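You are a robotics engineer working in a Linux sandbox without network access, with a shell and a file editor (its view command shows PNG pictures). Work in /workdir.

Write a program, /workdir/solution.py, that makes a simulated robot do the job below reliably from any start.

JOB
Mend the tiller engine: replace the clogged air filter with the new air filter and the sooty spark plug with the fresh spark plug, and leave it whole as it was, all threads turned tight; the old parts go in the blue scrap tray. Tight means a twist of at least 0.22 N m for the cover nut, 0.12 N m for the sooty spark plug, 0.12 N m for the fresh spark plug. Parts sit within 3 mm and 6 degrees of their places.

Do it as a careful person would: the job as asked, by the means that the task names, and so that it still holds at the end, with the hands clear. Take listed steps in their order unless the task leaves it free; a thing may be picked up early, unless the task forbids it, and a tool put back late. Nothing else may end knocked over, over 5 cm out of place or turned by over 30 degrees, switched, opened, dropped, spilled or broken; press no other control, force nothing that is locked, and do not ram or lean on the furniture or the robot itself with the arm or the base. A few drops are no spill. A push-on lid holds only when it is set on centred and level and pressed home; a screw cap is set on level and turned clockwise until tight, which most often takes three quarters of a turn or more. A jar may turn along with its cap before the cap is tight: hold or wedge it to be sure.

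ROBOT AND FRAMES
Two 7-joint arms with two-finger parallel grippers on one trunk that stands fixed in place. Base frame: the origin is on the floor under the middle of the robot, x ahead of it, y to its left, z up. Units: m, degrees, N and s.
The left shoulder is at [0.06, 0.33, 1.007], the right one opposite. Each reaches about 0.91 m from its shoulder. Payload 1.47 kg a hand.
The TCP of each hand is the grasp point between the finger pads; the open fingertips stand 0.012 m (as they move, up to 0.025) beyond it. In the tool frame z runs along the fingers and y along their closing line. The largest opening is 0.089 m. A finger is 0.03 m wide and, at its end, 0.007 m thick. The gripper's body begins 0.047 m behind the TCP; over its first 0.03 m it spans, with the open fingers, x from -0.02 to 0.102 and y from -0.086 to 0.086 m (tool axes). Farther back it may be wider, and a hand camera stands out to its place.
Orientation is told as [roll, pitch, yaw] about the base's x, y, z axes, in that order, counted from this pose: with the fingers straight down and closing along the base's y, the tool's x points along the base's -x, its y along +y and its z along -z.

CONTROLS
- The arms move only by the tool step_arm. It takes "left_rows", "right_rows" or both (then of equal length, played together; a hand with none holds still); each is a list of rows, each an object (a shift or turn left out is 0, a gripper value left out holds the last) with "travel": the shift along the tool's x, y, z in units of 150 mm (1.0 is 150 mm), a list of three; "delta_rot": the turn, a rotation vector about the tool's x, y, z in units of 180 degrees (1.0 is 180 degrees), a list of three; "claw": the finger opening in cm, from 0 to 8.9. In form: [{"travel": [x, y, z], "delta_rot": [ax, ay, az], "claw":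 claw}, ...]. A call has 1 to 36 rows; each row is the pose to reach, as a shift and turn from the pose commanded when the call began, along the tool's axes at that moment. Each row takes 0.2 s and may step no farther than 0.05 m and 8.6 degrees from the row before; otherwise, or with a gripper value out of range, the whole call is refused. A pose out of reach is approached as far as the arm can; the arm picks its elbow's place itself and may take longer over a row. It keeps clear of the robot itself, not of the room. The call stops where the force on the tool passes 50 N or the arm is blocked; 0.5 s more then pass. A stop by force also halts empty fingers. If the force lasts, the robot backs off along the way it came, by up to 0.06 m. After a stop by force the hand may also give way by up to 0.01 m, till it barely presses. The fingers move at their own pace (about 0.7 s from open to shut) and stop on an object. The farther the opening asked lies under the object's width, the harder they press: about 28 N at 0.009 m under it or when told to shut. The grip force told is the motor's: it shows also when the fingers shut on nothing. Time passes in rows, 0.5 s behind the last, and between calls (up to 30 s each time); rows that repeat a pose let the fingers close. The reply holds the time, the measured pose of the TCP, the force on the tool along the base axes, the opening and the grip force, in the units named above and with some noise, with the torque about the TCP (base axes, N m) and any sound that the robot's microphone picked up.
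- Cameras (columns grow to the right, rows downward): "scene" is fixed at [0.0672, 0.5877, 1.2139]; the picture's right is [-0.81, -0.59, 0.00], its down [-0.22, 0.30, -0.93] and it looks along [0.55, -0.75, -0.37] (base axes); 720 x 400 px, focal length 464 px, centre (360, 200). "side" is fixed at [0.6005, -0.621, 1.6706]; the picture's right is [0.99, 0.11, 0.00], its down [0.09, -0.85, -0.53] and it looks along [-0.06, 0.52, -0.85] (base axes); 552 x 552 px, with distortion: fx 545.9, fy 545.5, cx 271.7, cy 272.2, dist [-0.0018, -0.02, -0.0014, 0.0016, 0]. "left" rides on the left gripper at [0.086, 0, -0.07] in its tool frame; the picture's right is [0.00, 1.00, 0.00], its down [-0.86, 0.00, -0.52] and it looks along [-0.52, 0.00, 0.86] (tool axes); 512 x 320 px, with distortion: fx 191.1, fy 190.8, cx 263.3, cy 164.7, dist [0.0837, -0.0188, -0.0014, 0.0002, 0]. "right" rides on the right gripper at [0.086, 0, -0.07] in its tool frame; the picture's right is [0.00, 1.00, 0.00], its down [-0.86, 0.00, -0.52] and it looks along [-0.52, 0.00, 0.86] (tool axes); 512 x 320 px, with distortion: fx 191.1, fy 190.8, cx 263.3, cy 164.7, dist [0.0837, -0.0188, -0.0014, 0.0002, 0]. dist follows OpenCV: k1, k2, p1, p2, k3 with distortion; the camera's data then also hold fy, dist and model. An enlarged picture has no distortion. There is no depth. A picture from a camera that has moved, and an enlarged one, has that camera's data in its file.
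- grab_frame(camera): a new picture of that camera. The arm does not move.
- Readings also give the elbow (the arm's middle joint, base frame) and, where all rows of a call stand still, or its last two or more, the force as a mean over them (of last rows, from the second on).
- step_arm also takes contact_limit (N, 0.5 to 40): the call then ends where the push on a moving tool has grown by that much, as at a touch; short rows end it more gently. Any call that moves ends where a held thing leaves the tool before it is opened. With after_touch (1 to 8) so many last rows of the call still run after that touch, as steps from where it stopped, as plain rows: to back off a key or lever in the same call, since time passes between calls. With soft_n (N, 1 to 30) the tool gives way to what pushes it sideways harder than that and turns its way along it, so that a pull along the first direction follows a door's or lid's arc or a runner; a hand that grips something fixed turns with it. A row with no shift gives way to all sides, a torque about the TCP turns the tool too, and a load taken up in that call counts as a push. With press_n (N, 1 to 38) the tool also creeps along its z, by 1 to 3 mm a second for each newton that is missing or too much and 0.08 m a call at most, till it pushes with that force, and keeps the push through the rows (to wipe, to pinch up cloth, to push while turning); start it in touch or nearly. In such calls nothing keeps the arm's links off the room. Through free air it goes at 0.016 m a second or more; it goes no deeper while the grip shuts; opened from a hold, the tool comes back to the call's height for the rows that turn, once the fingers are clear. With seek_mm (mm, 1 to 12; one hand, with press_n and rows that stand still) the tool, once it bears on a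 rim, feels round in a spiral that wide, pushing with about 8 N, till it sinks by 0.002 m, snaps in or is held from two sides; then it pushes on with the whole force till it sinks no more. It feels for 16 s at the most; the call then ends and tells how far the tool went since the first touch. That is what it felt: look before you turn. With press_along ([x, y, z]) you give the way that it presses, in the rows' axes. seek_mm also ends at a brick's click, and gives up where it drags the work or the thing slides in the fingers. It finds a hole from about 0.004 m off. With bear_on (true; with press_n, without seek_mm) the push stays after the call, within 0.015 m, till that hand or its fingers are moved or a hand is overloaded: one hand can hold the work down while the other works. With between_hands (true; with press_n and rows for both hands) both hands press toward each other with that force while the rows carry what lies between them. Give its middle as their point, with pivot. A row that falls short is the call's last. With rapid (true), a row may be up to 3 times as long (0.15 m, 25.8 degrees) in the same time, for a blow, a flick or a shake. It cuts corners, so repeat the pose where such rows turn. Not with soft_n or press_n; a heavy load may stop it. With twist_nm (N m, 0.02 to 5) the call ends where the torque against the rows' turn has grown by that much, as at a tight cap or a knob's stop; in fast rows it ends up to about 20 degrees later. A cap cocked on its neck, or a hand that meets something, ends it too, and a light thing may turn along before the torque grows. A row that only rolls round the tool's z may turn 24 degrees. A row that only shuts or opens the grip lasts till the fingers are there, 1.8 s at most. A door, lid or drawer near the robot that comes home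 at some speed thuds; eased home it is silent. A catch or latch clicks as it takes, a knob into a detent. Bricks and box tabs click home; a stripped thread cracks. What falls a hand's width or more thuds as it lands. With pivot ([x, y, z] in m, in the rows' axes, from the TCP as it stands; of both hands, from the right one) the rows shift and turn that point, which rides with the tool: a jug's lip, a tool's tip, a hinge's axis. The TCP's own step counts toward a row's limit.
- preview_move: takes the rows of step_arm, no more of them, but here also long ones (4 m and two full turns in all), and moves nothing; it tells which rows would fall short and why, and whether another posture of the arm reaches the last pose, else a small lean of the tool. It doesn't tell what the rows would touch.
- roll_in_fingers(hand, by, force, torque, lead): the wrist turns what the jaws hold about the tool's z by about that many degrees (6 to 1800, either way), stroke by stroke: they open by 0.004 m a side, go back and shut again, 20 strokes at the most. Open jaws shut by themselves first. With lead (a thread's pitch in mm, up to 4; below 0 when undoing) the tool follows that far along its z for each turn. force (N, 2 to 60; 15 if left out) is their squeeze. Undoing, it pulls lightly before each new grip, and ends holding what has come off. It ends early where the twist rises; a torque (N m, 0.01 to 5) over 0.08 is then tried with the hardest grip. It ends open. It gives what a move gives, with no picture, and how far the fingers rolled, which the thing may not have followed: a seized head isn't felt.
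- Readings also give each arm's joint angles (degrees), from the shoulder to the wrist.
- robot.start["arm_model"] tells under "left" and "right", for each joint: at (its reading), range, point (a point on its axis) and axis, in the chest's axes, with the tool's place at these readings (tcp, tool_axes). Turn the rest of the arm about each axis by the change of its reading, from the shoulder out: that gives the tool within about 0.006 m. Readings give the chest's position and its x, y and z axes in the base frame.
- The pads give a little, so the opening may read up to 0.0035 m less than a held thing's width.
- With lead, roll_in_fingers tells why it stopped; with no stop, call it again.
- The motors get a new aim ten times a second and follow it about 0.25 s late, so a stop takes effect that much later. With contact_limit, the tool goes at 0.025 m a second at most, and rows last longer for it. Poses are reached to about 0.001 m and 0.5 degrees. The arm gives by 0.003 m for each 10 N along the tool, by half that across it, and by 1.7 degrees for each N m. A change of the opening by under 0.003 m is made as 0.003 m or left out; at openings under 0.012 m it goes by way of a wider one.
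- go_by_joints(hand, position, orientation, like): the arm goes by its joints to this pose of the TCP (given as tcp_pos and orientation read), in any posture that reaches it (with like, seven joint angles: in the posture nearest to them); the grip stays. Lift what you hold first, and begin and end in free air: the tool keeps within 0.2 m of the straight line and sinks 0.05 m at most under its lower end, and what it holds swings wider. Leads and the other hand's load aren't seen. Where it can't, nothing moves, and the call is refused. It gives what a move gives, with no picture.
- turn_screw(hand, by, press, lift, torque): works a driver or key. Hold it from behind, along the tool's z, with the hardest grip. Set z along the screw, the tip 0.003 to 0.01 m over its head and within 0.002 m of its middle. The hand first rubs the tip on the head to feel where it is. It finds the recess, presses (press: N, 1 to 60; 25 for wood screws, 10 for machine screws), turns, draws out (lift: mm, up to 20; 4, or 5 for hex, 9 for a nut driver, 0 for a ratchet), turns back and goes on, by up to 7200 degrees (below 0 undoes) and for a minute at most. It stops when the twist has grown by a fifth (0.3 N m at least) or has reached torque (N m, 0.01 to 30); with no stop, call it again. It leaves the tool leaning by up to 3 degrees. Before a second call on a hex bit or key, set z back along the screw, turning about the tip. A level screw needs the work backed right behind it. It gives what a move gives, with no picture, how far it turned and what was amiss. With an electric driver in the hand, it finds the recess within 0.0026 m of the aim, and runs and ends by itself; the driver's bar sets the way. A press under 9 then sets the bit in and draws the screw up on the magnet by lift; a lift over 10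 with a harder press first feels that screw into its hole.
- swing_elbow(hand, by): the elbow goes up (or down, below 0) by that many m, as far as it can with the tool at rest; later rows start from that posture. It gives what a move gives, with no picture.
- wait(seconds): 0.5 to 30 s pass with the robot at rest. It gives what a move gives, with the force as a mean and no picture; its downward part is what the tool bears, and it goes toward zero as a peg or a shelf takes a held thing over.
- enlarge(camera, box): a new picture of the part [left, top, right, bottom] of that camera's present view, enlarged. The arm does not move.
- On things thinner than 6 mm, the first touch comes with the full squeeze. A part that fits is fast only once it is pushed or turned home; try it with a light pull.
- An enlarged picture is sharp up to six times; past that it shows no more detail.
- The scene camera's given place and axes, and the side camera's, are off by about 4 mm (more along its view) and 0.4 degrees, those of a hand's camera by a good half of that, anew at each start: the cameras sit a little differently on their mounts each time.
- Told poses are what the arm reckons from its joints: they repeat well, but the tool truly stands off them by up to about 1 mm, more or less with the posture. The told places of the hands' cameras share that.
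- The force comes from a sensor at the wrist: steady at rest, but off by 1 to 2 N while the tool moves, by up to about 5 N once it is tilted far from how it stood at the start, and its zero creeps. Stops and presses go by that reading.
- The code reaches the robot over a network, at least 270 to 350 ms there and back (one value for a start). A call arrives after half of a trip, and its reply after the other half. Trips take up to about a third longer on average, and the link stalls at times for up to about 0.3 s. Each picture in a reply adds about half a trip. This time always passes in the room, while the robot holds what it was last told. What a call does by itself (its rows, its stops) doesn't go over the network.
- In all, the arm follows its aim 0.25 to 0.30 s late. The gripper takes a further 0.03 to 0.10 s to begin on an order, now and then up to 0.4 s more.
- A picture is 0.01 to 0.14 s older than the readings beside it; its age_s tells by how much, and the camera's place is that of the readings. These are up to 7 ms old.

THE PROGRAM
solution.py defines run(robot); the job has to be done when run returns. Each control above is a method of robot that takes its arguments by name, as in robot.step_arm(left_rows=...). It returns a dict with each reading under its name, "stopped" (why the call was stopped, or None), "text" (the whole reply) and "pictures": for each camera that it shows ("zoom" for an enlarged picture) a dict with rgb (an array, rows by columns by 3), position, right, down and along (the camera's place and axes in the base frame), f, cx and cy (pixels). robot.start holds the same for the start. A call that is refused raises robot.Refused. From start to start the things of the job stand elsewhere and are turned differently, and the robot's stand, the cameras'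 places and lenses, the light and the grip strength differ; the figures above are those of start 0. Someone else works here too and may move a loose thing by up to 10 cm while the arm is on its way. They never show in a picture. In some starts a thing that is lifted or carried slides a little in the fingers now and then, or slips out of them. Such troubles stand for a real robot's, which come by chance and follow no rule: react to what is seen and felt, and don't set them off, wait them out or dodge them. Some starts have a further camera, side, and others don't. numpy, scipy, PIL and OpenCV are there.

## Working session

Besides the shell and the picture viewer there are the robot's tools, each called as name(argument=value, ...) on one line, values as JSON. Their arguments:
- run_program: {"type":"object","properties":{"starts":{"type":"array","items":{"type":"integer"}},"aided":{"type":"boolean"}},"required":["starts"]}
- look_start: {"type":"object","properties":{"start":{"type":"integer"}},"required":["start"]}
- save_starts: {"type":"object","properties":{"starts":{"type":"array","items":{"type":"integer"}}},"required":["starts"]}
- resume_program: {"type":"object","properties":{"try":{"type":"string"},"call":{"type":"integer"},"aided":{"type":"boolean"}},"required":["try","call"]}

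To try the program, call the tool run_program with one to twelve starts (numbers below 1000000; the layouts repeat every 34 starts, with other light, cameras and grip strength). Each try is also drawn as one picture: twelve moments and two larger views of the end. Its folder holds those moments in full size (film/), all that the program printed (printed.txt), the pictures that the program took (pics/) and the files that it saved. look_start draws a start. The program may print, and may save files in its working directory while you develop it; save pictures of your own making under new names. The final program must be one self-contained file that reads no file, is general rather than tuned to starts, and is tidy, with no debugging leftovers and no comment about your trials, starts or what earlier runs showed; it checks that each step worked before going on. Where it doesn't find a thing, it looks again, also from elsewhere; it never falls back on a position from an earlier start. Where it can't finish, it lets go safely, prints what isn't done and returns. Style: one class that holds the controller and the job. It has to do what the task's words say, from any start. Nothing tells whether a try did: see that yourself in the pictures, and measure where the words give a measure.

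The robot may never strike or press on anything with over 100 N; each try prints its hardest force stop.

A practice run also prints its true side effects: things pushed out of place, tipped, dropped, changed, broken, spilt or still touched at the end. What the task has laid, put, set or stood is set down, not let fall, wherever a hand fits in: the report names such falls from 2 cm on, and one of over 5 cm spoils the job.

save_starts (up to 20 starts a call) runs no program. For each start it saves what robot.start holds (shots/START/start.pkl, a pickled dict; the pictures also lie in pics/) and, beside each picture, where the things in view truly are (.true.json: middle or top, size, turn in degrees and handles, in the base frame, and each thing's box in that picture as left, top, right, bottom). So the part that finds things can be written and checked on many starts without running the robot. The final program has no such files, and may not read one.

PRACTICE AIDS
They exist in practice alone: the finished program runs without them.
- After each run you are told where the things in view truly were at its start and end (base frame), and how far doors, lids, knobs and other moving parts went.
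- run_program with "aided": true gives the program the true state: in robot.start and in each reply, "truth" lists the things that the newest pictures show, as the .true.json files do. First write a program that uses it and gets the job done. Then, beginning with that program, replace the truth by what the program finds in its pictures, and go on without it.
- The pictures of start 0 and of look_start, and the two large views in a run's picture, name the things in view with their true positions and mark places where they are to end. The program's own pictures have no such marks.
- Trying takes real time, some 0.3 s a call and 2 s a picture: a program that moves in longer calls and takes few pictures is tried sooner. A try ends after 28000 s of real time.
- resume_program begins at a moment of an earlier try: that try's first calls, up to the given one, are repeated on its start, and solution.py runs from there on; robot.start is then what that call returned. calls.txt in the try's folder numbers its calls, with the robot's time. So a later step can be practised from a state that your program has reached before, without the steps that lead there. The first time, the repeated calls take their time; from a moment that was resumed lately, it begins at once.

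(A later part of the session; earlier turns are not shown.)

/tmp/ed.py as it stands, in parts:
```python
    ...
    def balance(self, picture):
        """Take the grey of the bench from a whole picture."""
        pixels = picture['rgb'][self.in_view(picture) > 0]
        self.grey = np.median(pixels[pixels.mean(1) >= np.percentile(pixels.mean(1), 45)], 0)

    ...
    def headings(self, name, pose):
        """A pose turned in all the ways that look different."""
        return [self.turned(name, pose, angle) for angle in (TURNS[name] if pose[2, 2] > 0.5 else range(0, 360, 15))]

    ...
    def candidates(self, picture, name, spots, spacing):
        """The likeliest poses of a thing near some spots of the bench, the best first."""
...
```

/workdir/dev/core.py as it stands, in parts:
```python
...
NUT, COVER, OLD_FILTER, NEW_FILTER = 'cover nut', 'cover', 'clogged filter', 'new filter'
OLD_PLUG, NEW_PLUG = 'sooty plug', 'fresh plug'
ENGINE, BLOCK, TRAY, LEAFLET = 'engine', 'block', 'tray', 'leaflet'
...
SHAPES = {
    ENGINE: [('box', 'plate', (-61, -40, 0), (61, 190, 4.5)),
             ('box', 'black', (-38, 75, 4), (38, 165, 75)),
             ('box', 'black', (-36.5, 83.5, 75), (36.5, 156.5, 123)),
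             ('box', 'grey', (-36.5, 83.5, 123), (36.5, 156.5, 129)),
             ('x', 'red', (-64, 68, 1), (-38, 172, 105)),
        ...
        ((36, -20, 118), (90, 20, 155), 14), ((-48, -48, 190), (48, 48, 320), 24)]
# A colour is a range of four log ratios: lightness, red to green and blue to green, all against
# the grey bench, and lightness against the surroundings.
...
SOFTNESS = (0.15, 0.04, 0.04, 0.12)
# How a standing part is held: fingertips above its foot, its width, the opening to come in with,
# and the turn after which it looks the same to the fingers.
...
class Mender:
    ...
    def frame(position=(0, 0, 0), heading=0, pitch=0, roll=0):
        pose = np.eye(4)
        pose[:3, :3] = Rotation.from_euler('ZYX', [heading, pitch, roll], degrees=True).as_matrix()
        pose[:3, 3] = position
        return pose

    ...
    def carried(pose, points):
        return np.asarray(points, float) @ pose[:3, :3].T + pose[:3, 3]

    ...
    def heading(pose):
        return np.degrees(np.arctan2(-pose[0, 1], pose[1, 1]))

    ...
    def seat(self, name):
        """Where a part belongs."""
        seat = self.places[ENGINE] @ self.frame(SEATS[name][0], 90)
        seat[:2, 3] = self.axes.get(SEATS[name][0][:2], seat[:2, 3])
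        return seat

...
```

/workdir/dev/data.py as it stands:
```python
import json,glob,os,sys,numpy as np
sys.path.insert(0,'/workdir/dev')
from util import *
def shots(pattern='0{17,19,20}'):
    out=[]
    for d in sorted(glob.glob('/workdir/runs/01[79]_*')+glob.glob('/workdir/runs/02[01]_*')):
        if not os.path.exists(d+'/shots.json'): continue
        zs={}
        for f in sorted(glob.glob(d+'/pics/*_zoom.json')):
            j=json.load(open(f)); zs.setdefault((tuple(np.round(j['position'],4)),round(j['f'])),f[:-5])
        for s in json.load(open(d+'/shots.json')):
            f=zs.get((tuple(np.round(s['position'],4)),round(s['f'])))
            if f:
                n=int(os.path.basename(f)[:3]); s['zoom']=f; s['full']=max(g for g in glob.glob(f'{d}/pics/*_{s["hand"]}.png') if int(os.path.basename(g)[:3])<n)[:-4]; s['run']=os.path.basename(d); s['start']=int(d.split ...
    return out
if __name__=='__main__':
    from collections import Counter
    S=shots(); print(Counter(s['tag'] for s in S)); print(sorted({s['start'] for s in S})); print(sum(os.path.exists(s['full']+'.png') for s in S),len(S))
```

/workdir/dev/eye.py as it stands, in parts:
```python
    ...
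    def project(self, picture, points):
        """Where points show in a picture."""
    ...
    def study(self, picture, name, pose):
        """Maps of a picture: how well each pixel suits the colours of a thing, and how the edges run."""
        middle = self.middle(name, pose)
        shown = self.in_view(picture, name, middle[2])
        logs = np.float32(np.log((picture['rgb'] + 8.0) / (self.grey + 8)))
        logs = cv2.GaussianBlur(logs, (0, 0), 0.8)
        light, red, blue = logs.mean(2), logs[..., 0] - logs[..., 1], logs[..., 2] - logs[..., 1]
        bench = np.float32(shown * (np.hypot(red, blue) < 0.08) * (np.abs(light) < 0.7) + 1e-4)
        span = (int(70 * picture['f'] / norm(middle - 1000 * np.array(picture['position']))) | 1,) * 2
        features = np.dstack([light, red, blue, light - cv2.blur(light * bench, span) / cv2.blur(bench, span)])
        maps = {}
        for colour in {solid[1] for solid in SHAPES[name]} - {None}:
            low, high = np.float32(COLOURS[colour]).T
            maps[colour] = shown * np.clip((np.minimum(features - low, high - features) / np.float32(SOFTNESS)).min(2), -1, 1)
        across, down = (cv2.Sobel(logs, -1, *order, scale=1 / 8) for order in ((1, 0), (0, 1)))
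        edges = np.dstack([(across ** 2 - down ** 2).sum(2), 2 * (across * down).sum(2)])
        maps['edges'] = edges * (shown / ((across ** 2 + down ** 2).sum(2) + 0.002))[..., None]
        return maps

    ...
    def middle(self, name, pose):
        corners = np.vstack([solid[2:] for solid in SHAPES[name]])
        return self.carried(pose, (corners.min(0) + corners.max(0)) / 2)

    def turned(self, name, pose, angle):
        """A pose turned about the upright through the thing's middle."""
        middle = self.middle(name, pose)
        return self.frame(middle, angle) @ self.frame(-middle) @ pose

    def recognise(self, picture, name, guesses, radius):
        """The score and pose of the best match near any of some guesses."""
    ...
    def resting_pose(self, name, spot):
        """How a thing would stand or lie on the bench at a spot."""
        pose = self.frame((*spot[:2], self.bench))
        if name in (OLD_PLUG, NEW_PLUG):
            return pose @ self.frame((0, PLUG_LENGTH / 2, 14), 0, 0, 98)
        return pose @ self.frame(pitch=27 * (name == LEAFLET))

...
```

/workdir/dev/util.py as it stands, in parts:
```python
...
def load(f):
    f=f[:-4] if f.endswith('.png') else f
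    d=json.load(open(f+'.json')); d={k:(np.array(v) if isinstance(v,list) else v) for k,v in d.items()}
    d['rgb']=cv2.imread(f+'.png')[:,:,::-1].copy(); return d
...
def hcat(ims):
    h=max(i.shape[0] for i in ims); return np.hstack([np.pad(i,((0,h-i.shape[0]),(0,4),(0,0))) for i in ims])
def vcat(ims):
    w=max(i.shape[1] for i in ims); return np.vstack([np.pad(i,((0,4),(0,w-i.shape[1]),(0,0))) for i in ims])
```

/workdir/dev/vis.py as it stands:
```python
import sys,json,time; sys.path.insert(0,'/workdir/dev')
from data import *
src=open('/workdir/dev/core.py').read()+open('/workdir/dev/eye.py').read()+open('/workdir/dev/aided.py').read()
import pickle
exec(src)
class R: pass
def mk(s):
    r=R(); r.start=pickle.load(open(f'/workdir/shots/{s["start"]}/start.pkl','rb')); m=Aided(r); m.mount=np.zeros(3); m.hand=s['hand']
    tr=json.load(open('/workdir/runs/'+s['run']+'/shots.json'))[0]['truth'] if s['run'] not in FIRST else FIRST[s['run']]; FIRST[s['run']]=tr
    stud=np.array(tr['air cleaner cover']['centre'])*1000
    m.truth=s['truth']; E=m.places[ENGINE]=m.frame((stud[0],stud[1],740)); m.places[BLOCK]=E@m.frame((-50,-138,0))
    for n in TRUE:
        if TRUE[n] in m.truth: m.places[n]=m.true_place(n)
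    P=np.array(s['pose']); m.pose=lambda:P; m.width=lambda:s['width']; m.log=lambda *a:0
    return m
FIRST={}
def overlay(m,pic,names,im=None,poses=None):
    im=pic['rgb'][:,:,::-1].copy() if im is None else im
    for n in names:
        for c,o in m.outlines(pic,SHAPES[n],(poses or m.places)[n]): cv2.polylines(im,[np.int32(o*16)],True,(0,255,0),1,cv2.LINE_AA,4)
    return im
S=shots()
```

```bash
cd /workdir; cat dev/util.py | head -40; cat > dev/v7.py <<'EOF'
from vis import *
cv2.setNumThreads(1)
part=int(sys.argv[1])
LEAF={3:(898,219,-96),6:(946,14,-96),13:(903,-10,-77),25:(914,-55,-79),26:(894,20,-78),29:(932,18,-72),30:(946,173,-78),19:(910,-120,-70),24:(885,181,-83),10:(886,-37,-81)}
runs=sorted({s['run'] for s in S if s['tag']=='overview'})
for run in runs[part::2]:
    ov=[s for s in S if s['run']==run and s['tag']=='overview']
    tr=mk(ov[-1]).places
    for k,s in enumerate(ov):
        m=mk(s); E=m.places[ENGINE]; m.places={}
        pic=load(s['full']); m.balance(pic); t=time.time()
        sc,P=m.recognise(pic,ENGINE,m.headings(ENGINE,E),20); m.places[ENGINE]=P
        for n in (COVER,NUT,OLD_PLUG): m.places[n]=m.seat(n)
        line=f'{run[4:]:8s}{k} E {sc:.2f} {norm(P[:2,3]-E[:2,3]):.0f} {m.heading(P):.0f}'
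        for n in (LEAFLET,TRAY,BLOCK,NEW_FILTER,NEW_PLUG):
            grid=itertools.product(range(140,341,100),range(-100,301,100)) if n==LEAFLET else itertools.product(range(-150,251,80),range(-340,461,80))
            m.cand=[]; c=m.candidates(pic,n,m.carried(E,[(*g,0) for g in grid]),100 if n==LEAFLET else 80)
            if n==LEAFLET:
                sc,P=m.recognise(pic,n,c[:1],20); m.places[n]=P; line+=f' | L {sc:.2f}'
                if s['start'] in LEAF:
                    x,y,yaw=LEAF[s['start']]; h=np.radians(yaw+90); d=(inv(m.frame((x-96*np.cos(h),y-96*np.sin(h),740),yaw+90))@P)
                    line+=f' ({d[0,3]:.0f},{d[1,3]:.0f},{m.heading(d):.0f})'
                continue
            if n not in tr: line+=' | ?'; continue
            err=[norm((m.middle(n,p)-m.middle(n,tr[n]))[:2]) for p in c]; i=int(np.argmin(err))
            if err[i]<25:
                line+=f' | {n[:3]} #{i} {m.cand[i]:.2f}/{max(x for j,x in enumerate(m.cand) if j!=i):.2f}'; m.places[n]=c[i]
                if n==NEW_PLUG: line+=f' a{np.degrees(np.arccos(np.clip(c[i][:3,2]@tr[n][:3,2],-1,1))):.0f}'
            else: line+=f' | {n[:3]} -- {m.cand[0]:.2f}'
        print(line,f'{time.time()-t:.0f}s',flush=True)
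EOF
cd dev; export OMP_NUM_THREADS=1; (timeout 500 python v7.py 0 > /tmp/a0.txt 2>&1 & timeout 500 python v7.py 1 > /tmp/a1.txt 2>&1; wait); cat /tmp/a0.txt /tmp/a1.txt | cut -c1-170
```

```text
import json, cv2, numpy as np, sys
sys.path.insert(0,'/workdir/dev')
from base import *
def load(f):
    f=f[:-4] if f.endswith('.png') else f
    d=json.load(open(f+'.json')); d={k:(np.array(v) if isinstance(v,list) else v) for k,v in d.items()}
    d['rgb']=cv2.imread(f+'.png')[:,:,::-1].copy(); return d
def rect(pic,O,ax,ay,xr,yr,res,grid=0.01,gain=1.0):
    xs=np.arange(xr[0],xr[1],res); ys=np.arange(yr[0],yr[1],res)
    X,Y=np.meshgrid(xs,ys); P=np.array(O)+X[...,None]*np.array(ax)+Y[...,None]*np.array(ay)
    uv=project(pic,P.reshape(-1,3)).reshape(*X.shape,2).astype(np.float32)
    im=cv2.remap(pic['rgb'],uv[...,0],uv[...,1],cv2.INTER_CUBIC)[:,:,::-1].copy()
    im=(255*(im/255.)**(1/gain)).astype(np.uint8); ov=im.copy()
    for g in np.arange(np.ceil(xr[0]/grid),xr[1]/grid):
        u=int(round((g*grid-xr[0])/res)); cv2.line(ov,(u,0),(u,im.shape[0]),(0,255,255) if g else (0,0,255),1)
    for g in np.arange(np.ceil(yr[0]/grid),yr[1]/grid):
        u=int(round((g*grid-yr[0])/res)); cv2.line(ov,(0,u),(im.shape[1],u),(0,255,255) if g else (0,0,255),1)
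    im=cv2.addWeighted(im,0.72,ov,0.28,0)
    for g in np.arange(np.ceil(xr[0]/grid),xr[1]/grid):
        u=int(round((g*grid-xr[0])/res)); cv2.putText(im,str(int(round(g*grid*1000))),(u-8,10),0,0.35,(0,255,0),1)
    for g in np.arange(np.ceil(yr[0]/grid),yr[1]/grid):
        u=int(round((g*grid-yr[0])/res)); cv2.putText(im,str(int(round(g*grid*1000))),(0,u+3),0,0.35,(0,255,0),1)
    return im
def hcat(ims):
    h=max(i.shape[0] for i in ims); return np.hstack([np.pad(i,((0,h-i.shape[0]),(0,4),(0,0))) for i in ims])
def vcat(ims):
    w=max(i.shape[1] for i in ims); return np.vstack([np.pad(i,((0,4),(0,w-i.shape[1]),(0,0))) for i in ims])
start2  0 E 1.13 2 1 | L 0.52 | tra #0 1.76/1.26 | blo #0 2.08/0.24 | new #0 2.24/0.25 | fre #0 0.94/0.71 a0 8s
start2  1 E 1.19 3 -0 | L 1.36 | tra #0 2.36/1.34 | blo -- 0.14 | new #0 2.09/0.20 | fre #0 0.78/0.52 a0 9s
start5  0 E 1.17 5 -0 | L 1.27 | tra #0 1.73/0.96 | blo #0 2.03/0.24 | new #0 2.11/0.25 | fre #1 0.66/0.71 a1 8s
start5  1 E 1.30 0 -0 | L 1.29 | tra #0 2.57/1.23 | blo #0 1.09/0.22 | new #0 0.54/0.20 | fre -- 0.53 9s
start8  0 E 1.24 2 -0 | L 0.44 | tra #0 1.70/1.24 | blo #0 2.09/0.29 | new #0 2.17/0.25 | fre #0 0.80/0.59 a1 8s
start8  1 E 1.27 3 1 | L 1.20 | tra #0 2.51/1.28 | blo -- 0.28 | new #0 2.07/0.23 | fre -- 0.52 9s
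start13 0 E 1.18 4 1 | L 1.22 (1,3,1) | tra #0 1.76/1.29 | blo #0 2.25/0.22 | new #0 2.24/0.24 | fre #1 0.67/0.73 a4 8s
start13 1 E 1.16 4 1 | L 1.42 (2,4,1) | tra #0 2.33/1.24 | blo -- 0.23 | new #0 2.12/0.21 | fre -- 0.54 9s
start25 0 E 1.23 3 -0 | L 1.26 (1,-1,0) | tra #0 1.72/0.93 | blo #0 2.16/0.27 | new #0 2.21/0.23 | fre #3 0.55/0.79 a18 9s
start25 1 E 1.23 2 1 | L 1.37 (1,-3,0) | tra #0 2.41/1.15 | blo #3 0.12/0.22 | new #0 2.10/0.22 | fre -- 0.57 9s
start3  0 E 1.21 4 1 | L 0.49 (-112,35,-0) | tra #0 1.76/1.23 | blo #0 2.07/0.28 | new #0 2.19/0.29 | fre #1 0.78/0.81 a0 8s
start3  1 E 1.21 3 1 | L 1.38 (1,1,-0) | tra #0 2.45/1.30 | blo -- 0.28 | new #0 2.12/0.23 | fre -- 0.50 9s
start31 0 E 1.18 5 -1 | L 1.34 | tra #0 1.50/0.96 | blo #0 2.11/0.29 | new #0 2.14/0.28 | fre #2 0.57/0.64 a6 8s
start31 1 E 1.32 3 1 | L 1.35 | tra #0 2.45/1.03 | blo #0 1.86/0.25 | new #0 2.02/0.36 | fre #0 0.87/0.52 a6 9s
start5  0 E 1.16 5 -0 | L 1.29 | tra #0 1.75/0.98 | blo #0 2.09/0.25 | new #0 2.13/0.29 | fre #0 0.80/0.67 a1 8s
start5  1 E 1.28 1 1 | L 1.28 | tra #0 2.55/1.21 | blo #0 1.11/0.23 | new #0 0.50/0.22 | fre -- 0.52 9s
start7  0 E 1.20 6 1 | L 0.48 | tra #0 1.68/1.25 | blo #0 2.10/0.28 | new #0 2.39/0.27 | fre #1 0.77/0.78 a2 8s
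start7  1 E 1.28 7 1 | L 1.25 | tra #0 2.50/1.28 | blo -- 0.25 | new #0 1.40/0.20 | fre #0 0.51/0.49 a2 9s
start13 0 E 1.17 4 -1 | L 1.23 (2,3,1) | tra #0 1.77/1.31 | blo #0 2.26/0.20 | new #0 2.29/0.25 | fre -- 0.75 8s
start13 1 E 1.17 4 1 | L 1.38 (3,5,1) | tra #0 2.36/1.26 | blo -- 0.17 | new #0 2.12/0.20 | fre -- 0.53 9s
start21 0 E 1.17 0 -0 | L 0.33 | tra #0 1.74/1.30 | blo #0 2.14/0.23 | new #0 2.07/0.35 | fre #0 0.90/0.73 a7 8s
start21 1 E 1.20 1 1 | L 1.23 | tra #0 2.37/1.42 | blo -- 0.26 | new #0 2.04/0.24 | fre #1 0.57/0.60 a163 9s
start25 0 E 1.20 3 -0 | L 1.26 (1,-2,0) | tra #0 1.68/0.94 | blo #0 2.14/0.26 | new #0 2.16/0.23 | fre -- 0.79 8s
start25 1 E 1.22 2 1 | L 1.36 (2,-3,0) | tra #0 2.42/1.18 | blo #1 0.16/0.22 | new #0 2.09/0.22 | fre -- 0.58 9s
start29 0 E 1.26 2 -0 | L 1.15 (3,-5,0) | tra #0 1.77/1.16 | blo #0 2.16/0.20 | new #0 1.46/0.28 | fre #2 0.59/0.70 a161 8s
start29 1 E 1.22 2 -0 | L 1.37 (4,-1,0) | tra #0 2.45/1.53 | blo -- 0.25 | new -- 0.23 | fre -- 0.50 9s
start30 0 E 0.83 2 -1 | L 1.07 (-5,-6,-2) | tra #0 1.69/1.36 | blo #0 2.19/0.16 | new #0 2.33/0.27 | fre #0 0.72/0.55 a8 10s
start30 1 E 1.35 1 1 | L 1.05 (-1,2,0) | tra #0 2.28/1.32 | blo #0 1.94/0.22 | new #0 1.82/0.30 | fre #0 0.74/0.63 a8 10s
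start6  0 E 1.27 3 -0 | L 0.68 (4,2,0) | tra #0 1.89/1.34 | blo #0 2.16/0.31 | new #0 2.19/0.34 | fre -- 0.56 9s
start6  1 E 1.31 4 1 | L 1.28 (0,4,0) | tra #0 2.50/1.44 | blo -- 0.20 | new #0 2.14/0.23 | fre -- 0.49 11s
start29 0 E 1.25 2 -0 | L 1.16 (4,-5,0) | tra #0 1.80/1.35 | blo #0 2.17/0.21 | new #0 1.42/0.26 | fre #3 0.54/0.69 a161 9s
start29 1 E 1.23 2 1 | L 1.35 (4,-1,0) | tra #0 2.40/1.27 | blo -- 0.20 | new -- 0.21 | fre -- 0.50 10s
start33 0 E 1.22 3 -0 | L 1.19 | tra #0 1.71/1.33 | blo #0 2.15/0.25 | new #0 2.24/0.30 | fre #0 0.73/0.59 a13 8s
start33 1 E 1.23 3 1 | L 1.28 | tra #0 2.38/1.49 | blo -- 0.23 | new #0 2.13/0.28 | fre #0 0.63/0.44 a13 9s
start6  0 E 1.26 3 -0 | L 0.67 (4,1,0) | tra #0 1.84/1.34 | blo #0 2.13/0.32 | new #0 2.20/0.29 | fre -- 0.59 8s
start6  1 E 1.32 4 -0 | L 1.27 (1,4,0) | tra #0 2.50/1.41 | blo -- 0.19 | new #0 2.21/0.21 | fre -- 0.50 9s
start11 0 E 1.31 3 -0 | L 0.74 | tra #0 1.58/1.19 | blo #0 2.17/0.28 | new #0 2.09/0.32 | fre #1 0.78/0.80 a2 8s
start11 1 E 1.27 4 1 | L 0.72 | tra #0 2.35/1.21 | blo -- 0.23 | new #0 2.05/0.31 | fre -- 0.76 9s
start19 0 E 1.17 7 -0 | L 1.23 (0,-4,-0) | tra #0 1.74/1.22 | blo #0 2.16/0.26 | new #0 2.16/0.28 | fre #3 0.60/0.86 a160 8s
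start19 1 E 1.14 2 -0 | L 1.38 (1,6,-0) | tra #0 2.29/1.19 | blo -- 0.18 | new #0 1.64/0.24 | fre -- 0.62 9s
start29 0 E 1.26 2 -0 | L 1.15 (3,-4,-1) | tra #0 1.82/1.31 | blo #0 2.14/0.22 | new #0 1.35/0.29 | fre #2 0.61/0.70 a161 9s
start29 1 E 1.26 2 -0 | L 1.35 (4,-1,0) | tra #0 2.42/1.27 | blo -- 0.21 | new -- 0.20 | fre -- 0.52 10s
start30 0 E 0.84 0 -0 | L 1.12 (-5,-6,-2) | tra #0 1.69/1.36 | blo #0 2.19/0.18 | new #0 2.30/0.28 | fre #0 0.62/0.52 a8 9s
start30 1 E 1.37 1 1 | L 1.03 (-1,-1,-0) | tra #0 2.29/1.39 | blo #0 1.89/0.25 | new #0 1.86/0.33 | fre #0 0.80/0.61 a8 9s
start33 0 E 1.21 4 1 | L 1.23 | tra #0 1.74/1.36 | blo #0 2.12/0.26 | new #0 2.21/0.33 | fre #0 0.64/0.63 a16 8s
start33 1 E 1.18 7 2 | L 1.31 | tra #0 2.37/1.27 | blo -- 0.25 | new #0 2.15/0.25 | fre #0 0.59/0.48 a16 9s
start6  0 E 1.27 3 -0 | L 0.65 (4,1,0) | tra #0 1.82/1.35 | blo #0 2.15/0.30 | new #0 2.18/0.29 | fre -- 0.55 8s
start6  1 E 1.31 4 1 | L 1.28 (1,4,0) | tra #0 2.50/1.44 | blo -- 0.19 | new #0 2.17/0.20 | fre -- 0.47 9s
start10 0 E 1.24 2 -0 | L 1.22 (5,-1,1) | tra #0 1.81/1.27 | blo #0 2.13/0.17 | new #0 2.41/0.29 | fre #1 0.69/0.76 a10 8s
start10 1 E 1.22 3 1 | L 1.40 (4,1,1) | tra #0 2.37/1.35 | blo -- 0.25 | new #0 0.61/0.26 | fre -- 0.59 10s
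start19 0 E 1.17 7 -0 | L 1.23 (0,-4,-0) | tra #0 1.74/1.22 | blo #0 2.16/0.26 | new #0 2.16/0.28 | fre #3 0.60/0.86 a160 9s
start19 1 E 1.14 2 -0 | L 1.38 (1,6,-0) | tra #0 2.29/1.19 | blo -- 0.18 | new #0 1.64/0.24 | fre -- 0.62 10s
start24 0 E 1.21 4 -0 | L 0.85 (-1,1,-0) | tra #0 1.92/1.32 | blo #0 2.10/0.33 | new #0 2.20/0.28 | fre #0 0.62/0.59 a162 8s
start24 1 E 1.19 1 1 | L 1.27 (-4,5,-0) | tra #0 2.43/1.31 | blo -- 0.22 | new #0 2.07/0.21 | fre #0 0.60/0.54 a6 9s
start26 0 E 1.22 4 -0 | L 1.20 (5,-1,-0) | tra #0 1.99/1.41 | blo #0 2.20/0.26 | new #0 2.43/0.27 | fre #3 0.54/0.67 a154 9s
start26 1 E 1.28 4 1 | L 1.40 (3,-0,0) | tra #0 2.46/1.25 | blo -- 0.16 | new #0 1.72/0.20 | fre -- 0.51 9s
start3  0 E 1.20 4 1 | L 0.58 (-114,-39,2) | tra #0 1.66/1.23 | blo #0 2.09/0.28 | new #0 2.23/0.24 | fre #0 0.81/0.58 a0 9s
start3  1 E 1.24 3 1 | L 1.38 (1,1,1) | tra #0 2.43/1.33 | blo -- 0.28 | new #0 2.11/0.22 | fre -- 0.53 10s
start5  0 E 1.18 5 -1 | L 1.29 | tra #0 1.73/0.99 | blo #0 2.00/0.29 | new #0 2.15/0.25 | fre #0 0.76/0.67 a1 9s
start5  1 E 1.30 1 1 | L 1.30 | tra #0 2.54/1.23 | blo #0 0.98/0.22 | new #0 0.59/0.22 | fre -- 0.50 11s
start25 0 E 1.20 3 -0 | L 1.26 (1,-2,0) | tra #0 1.68/0.94 | blo #0 2.14/0.26 | new #0 2.16/0.23 | fre -- 0.79 10s
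start25 1 E 1.24 2 1 | L 1.36 (2,-2,0) | tra #0 2.40/1.23 | blo #1 0.22/0.23 | new #0 2.09/0.21 | fre -- 0.56 11s
```

```bash
cd /workdir/dev; cat > v8.py <<'EOF'
from vis import *
cv2.setNumThreads(1)
ims=[]
for st in map(int,sys.argv[1:]):
    ov=[s for s in S if s['start']==st and s['tag']=='overview'][-2:]
    tr=mk(ov[-1]).places; s=ov[0]; m=mk(s); E=m.places[ENGINE]; m.places={k:v for k,v in tr.items() if k!=NEW_PLUG}
    pic=load(s['full']); m.balance(pic)
    c=m.candidates(pic,LEAFLET,m.carried(E,[(*g,0) for g in itertools.product(range(140,341,100),range(-100,301,100))]),100); m.places[LEAFLET]=m.recognise(pic,LEAFLET,c[:1],20)[1]
    m.cand=[]; c=m.candidates(pic,NEW_PLUG,m.carried(E,[(*g,0) for g in itertools.product(range(-150,251,80),range(-340,461,80))]),80)
    im=pic['rgb'][:,:,::-1].copy()
    for p in c: overlay(m,pic,[NEW_PLUG],im,{NEW_PLUG:p})
    u=m.project(pic,m.middle(NEW_PLUG,tr[NEW_PLUG])); cv2.circle(im,tuple(map(int,u)),25,(0,0,255),1)
    ims.append(im)
cv2.imwrite('m1.png',vcat([hcat(ims[:2]),hcat(ims[2:])]))
EOF
OMP_NUM_THREADS=1 python v8.py 25 6 13 19
```

```text
(no output)
```

View /workdir/dev/m1.png

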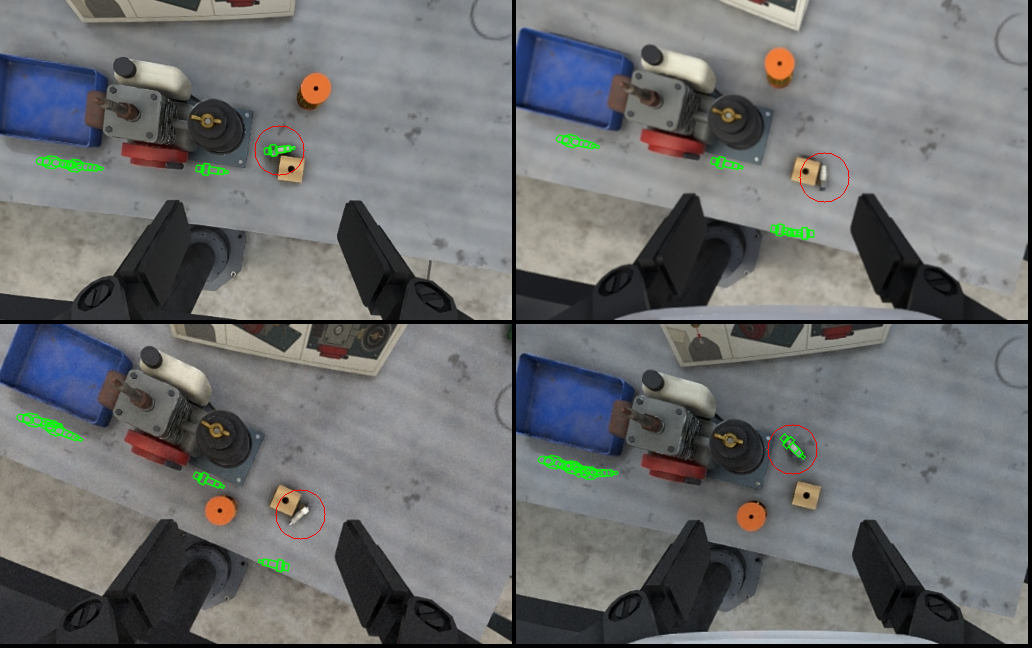

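```bash
cd /workdir/dev; cat v2p.py | head -30; cat > v9.py <<'EOF'
from vis import *
cv2.setNumThreads(1)
# crops of the plug: overview full / zoom, and close-ups
seen=set(); ims=[]
for s in S:
    if s['tag']!=NEW_PLUG or s['start'] in seen: continue
    m=mk(s); P=m.places[NEW_PLUG]
    if P[2,2]>0.5: continue
    seen.add(s['start']); pic=load(s['zoom']); u=m.project(pic,m.middle(NEW_PLUG,P))
    a=cv2.resize(cv2.getRectSubPix(pic['rgb'][:,:,::-1].copy(),(280,280),tuple(map(float,u))),(110,110),interpolation=cv2.INTER_AREA)
    ov=[o for o in S if o['run']==s['run'] and o['tag']=='overview']
    if not ov: continue
    pic=load(ov[0]['zoom']); u=m.project(pic,m.middle(NEW_PLUG,mk(ov[-1]).places[NEW_PLUG]))
    b=cv2.resize(cv2.getRectSubPix(pic['rgb'][:,:,::-1].copy(),(55,55),tuple(map(float,u))),(110,110),interpolation=cv2.INTER_CUBIC)
    ims.append(vcat([a,b]))
print(len(ims))
cv2.imwrite('m1.png',vcat([hcat(ims[:9]),hcat(ims[9:18])]))
EOF
OMP_NUM_THREADS=1 python v9.py
```

```text
import json,numpy as np
R=json.load(open('/tmp/v2_0.json'))+json.load(open('/tmp/v2_1.json'))
print([(r['i'],round(r['sc'],2),r['parts']['edges'],round(np.linalg.norm(r['e'])),round(r['dh'])) for r in R if r['kind']=='fresh plug ly' and (abs(r['dh'])>4 and abs(r['dh']-13.5)>2 or r['sc']<.8 or np.linalg.norm(r['e'])>6)])
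print([(r['i'],round(r['sc'],2),r['parts']['edges'],round(np.linalg.norm(r['e'])),round(r['dh'])) for r in R if r['kind']=='fresh plug'])
14
```

View /workdir/dev/m1.png

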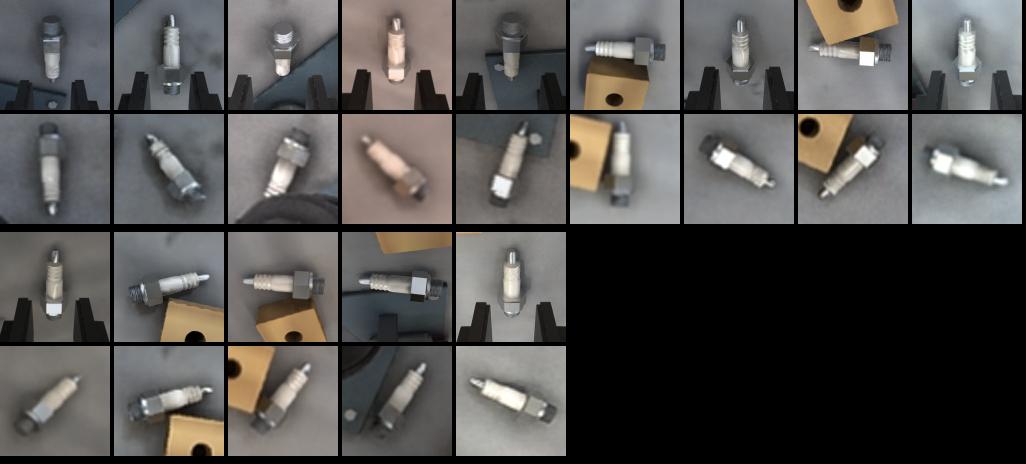

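```bash
cd /workdir/dev; python - <<'EOF'
import re
s=open('core.py').read()
old=s[s.index('# A colour is a range of four'):s.index('# How a standing part is held')]
new='''# A colour is a set of ranges of log ratios: light, red (to green) and blue (to green) against the
# grey bench; lighter and unlike compare the lightness with the surroundings, with and without sign.
COLOURS = {'black': dict(light=(-9, -0.4), red=(-0.08, 0.14), blue=(-0.14, 0.1)),
           'grey': dict(light=(-0.7, 0.1), red=(-0.06, 0.06), blue=(-0.1, 0.06)),
           'plate': dict(light=(-9, -0.2), red=(-0.3, -0.04), blue=(0.0, 0.2)),
           'red': dict(red=(0.35, 9), blue=(-0.3, 0.1)),
           'orange': dict(light=(-1.0, 9), red=(0.42, 9), blue=(-9, -0.35)),
           'brown': dict(light=(-9, -0.3), red=(0.13, 0.5), blue=(-0.35, -0.02)),
           'brass': dict(red=(-0.1, 0.42), blue=(-9, -0.2)),
           'wood': dict(light=(-0.8, 9), red=(0.08, 0.32), blue=(-0.5, -0.17)),
           'blue': dict(red=(-9, 0), blue=(0.12, 9)),
           'cream': dict(light=(-0.3, 9), red=(-0.03, 0.1), blue=(-0.25, -0.04)),
           'paper': dict(red=(-0.03, 9), blue=(-9, -0.04)),
           'steel': dict(unlike=(0.1, 9)),
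           'white': dict(lighter=(0.02, 9), red=(-0.08, 0.1), blue=(-0.13, 0.08))}
SOFTNESS = dict(light=0.15, red=0.04, blue=0.04, lighter=0.12, unlike=0.12)
'''
s=s.replace(old,new); open('core.py','w').write(s)
s=open('eye.py').read()
old=s[s.index("        features = np.dstack("):s.index("        across, down =")]
new='''        lighter = light - cv2.blur(light * bench, span) / cv2.blur(bench, span)
        features = dict(light=light, red=red, blue=blue, lighter=lighter, unlike=np.abs(lighter))
        maps = {}
        for colour in {solid[1] for solid in SHAPES[name]} - {None}:
            inside = [np.minimum(features[key] - low, high - features[key]) / SOFTNESS[key]
                      for key, (low, high) in COLOURS[colour].items()]
            maps[colour] = shown * np.clip(np.min(inside, 0), -1, 1)
'''
s=s.replace(old,new); open('eye.py','w').write(s)
EOF
cat > v10.py <<'EOF'
from vis import *
cv2.setNumThreads(1)
def variant(wl,steel):
    COLOURS['white']['lighter']=(wl,9); c='steel' if steel else None
    if steel: COLOURS['steel']['unlike']=(steel,9)
    SHAPES[NEW_PLUG]=[(k,(c if col!='white' else col),a,b) for k,col,a,b in SHAPES[NEW_PLUG]]
cases=[]; seen=set()
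for s in S:
    if s['tag']=='overview' and s['start'] not in seen:
        seen.add(s['start']); ov=[o for o in S if o['run']==s['run'] and o['tag']=='overview']; tr=mk(ov[-1]).places
        m=mk(s); E=m.places[ENGINE]; m.places={k:v for k,v in tr.items() if k!=NEW_PLUG}; pic=load(s['full']); m.balance(pic)
        if NEW_PLUG not in tr: continue
        c=m.candidates(pic,LEAFLET,m.carried(E,[(*g,0) for g in itertools.product(range(140,341,100),range(-100,301,100))]),100); sc,P=m.recognise(pic,LEAFLET,c[:1],20)
        if sc>0.6: m.places[LEAFLET]=P
        cases.append((s,m,pic,tr[NEW_PLUG],E))
close=[]; cnt={}
for s in S:
    if s['tag']==NEW_PLUG:
        m=mk(s); k=(s['start'],m.places[NEW_PLUG][2,2]>0.5); cnt[k]=cnt.get(k,0)+1
        if cnt[k]<=2: m.balance(load(s['full'])); close.append((s,m,load(s['zoom']),m.places[NEW_PLUG]))
for a in sys.argv[1:]:
    variant(*map(float,a.split(','))); out=[]
    for s,m,pic,T,E in cases:
        m.cand=[]; c=m.candidates(pic,NEW_PLUG,m.carried(E,[(*g,0) for g in itertools.product(range(-150,251,80),range(-340,461,80))]),80)
        err=[norm((m.middle(NEW_PLUG,p)-m.middle(NEW_PLUG,T))[:2]) for p in c]; i=int(np.argmin(err))
        out.append(f"{m.cand[i]:.2f}/{max(x for j,x in enumerate(m.cand) if j!=i):.2f}"+('F' if c[i][:3,2]@T[:3,2]<0 else '') if err[i]<25 else f'--/{m.cand[0]:.2f}')
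    print(a,' '.join(out))
    ly,fl,stn,fa=[],[],[],[]
    for s,m,pic,T in close:
        if T[2,2]>0.5: stn.append(m.recognise(pic,NEW_PLUG,m.headings(NEW_PLUG,T),10)[0]); continue
        T=m.turned(NEW_PLUG,m.resting_pose(NEW_PLUG,m.middle(NEW_PLUG,T)),np.degrees(np.arctan2(T[1,2],T[0,2]))+90)
        ly.append(m.recognise(pic,NEW_PLUG,[m.turned(NEW_PLUG,T,x) for x in (-15,0,15)],15)[0])
        fl.append(ly[-1]-m.recognise(pic,NEW_PLUG,[m.turned(NEW_PLUG,T,x+180) for x in (-15,0,15)],15)[0])
    print('   lying',np.round(np.percentile(ly,[0,10,50]),2),'flip margin',np.round(np.sort(fl)[:4],2),np.median(fl).round(2),'standing',np.round(np.percentile(stn,[0,10,50]),2),flush=True)
EOF
export OMP_NUM_THREADS=1; (timeout 550 python v10.py 0.02,0 0.1,0 0.16,0 > /tmp/a0.txt 2>&1 & timeout 550 python v10.py 0.02,0.1 0.1,0.1 0.1,0.05 > /tmp/a1.txt 2>&1; wait); cat /tmp/a0.txt /tmp/a1.txt
```

```text
0.02,0 0.94/0.72 0.73/0.59 0.66/0.71 --/0.59 0.80/0.60 0.78/0.79 0.63/0.74 0.59/0.85F 0.56/0.79 0.61/0.69F 0.78/0.82 0.62/0.51 0.58/0.60 0.77/0.78 0.69/0.75 0.90/0.73 0.62/0.59F 0.53/0.66F
   lying [0.71 0.92 1.11] flip margin [0.11 0.15 0.2  0.32] 0.61 standing [0.58 0.63 0.96]
0.1,0 0.89/0.43 0.70/0.46 0.61/0.52 --/0.44 0.75/0.51 0.70/0.54 0.58/0.46 0.54/0.57F 0.52/0.50 0.57/0.41F 0.72/0.79 0.53/0.32 0.52/0.45 0.70/0.69 0.64/0.46 0.84/0.45 0.57/0.46F 0.47/0.42F
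   lying [0.7  0.91 1.07] flip margin [0.16 0.17 0.29 0.32] 0.61 standing [0.4  0.43 0.71]
0.16,0 0.84/0.43 0.67/0.44 0.58/0.52 --/0.44 0.71/0.45 0.63/0.39 0.54/0.34 0.49/0.37 0.48/0.40 0.53/0.38F 0.67/0.70 0.49/0.32 0.47/0.45 0.65/0.53 0.60/0.39 0.78/0.33 0.52/0.46F 0.43/0.42F
   lying [0.67 0.9  1.03] flip margin [0.19 0.21 0.3  0.34] 0.59 standing [0.33 0.33 0.56]
0.02,0.1 1.13/0.77 1.07/0.81 1.05/0.86 --/0.82 1.06/1.02 0.94/0.92 0.92/0.80 0.99/0.98 0.87/0.77 0.86/0.82 0.96/1.37 0.83/0.77 0.80/0.87 0.99/1.00 1.17/0.74 1.12/0.85 0.99/0.92 --/0.86
   lying [1.17 1.31 1.48] flip margin [0.14 0.14 0.15 0.25] 0.6 standing [1.   1.02 1.31]
0.1,0.1 1.08/0.77 1.04/0.80F 0.98/0.86 --/0.82 1.00/1.02 0.86/0.88 0.87/0.78 0.95/0.72 0.83/0.65 0.80/0.82 0.90/1.35 0.78/0.77 0.74/0.87 0.92/0.90 1.12/0.74 1.06/0.76 0.94/0.92 --/0.79
   lying [1.16 1.26 1.44] flip margin [0.1  0.1  0.19 0.21] 0.59 standing [0.82 0.83 1.06]
0.1,0.05 1.23/0.88 1.10/0.91F 1.10/1.02 --/0.97 1.10/1.13 1.01/0.93 0.98/0.82 1.04/0.80 0.93/0.74 0.87/0.90 1.04/1.37 0.91/0.80 0.87/0.91 1.05/1.05 1.18/0.81 1.17/0.79 1.04/1.01 --/0.92
   lying [1.25 1.34 1.52] flip margin [0.09 0.1  0.19 0.3 ] 0.56 standing [0.86 0.87 1.12]
```

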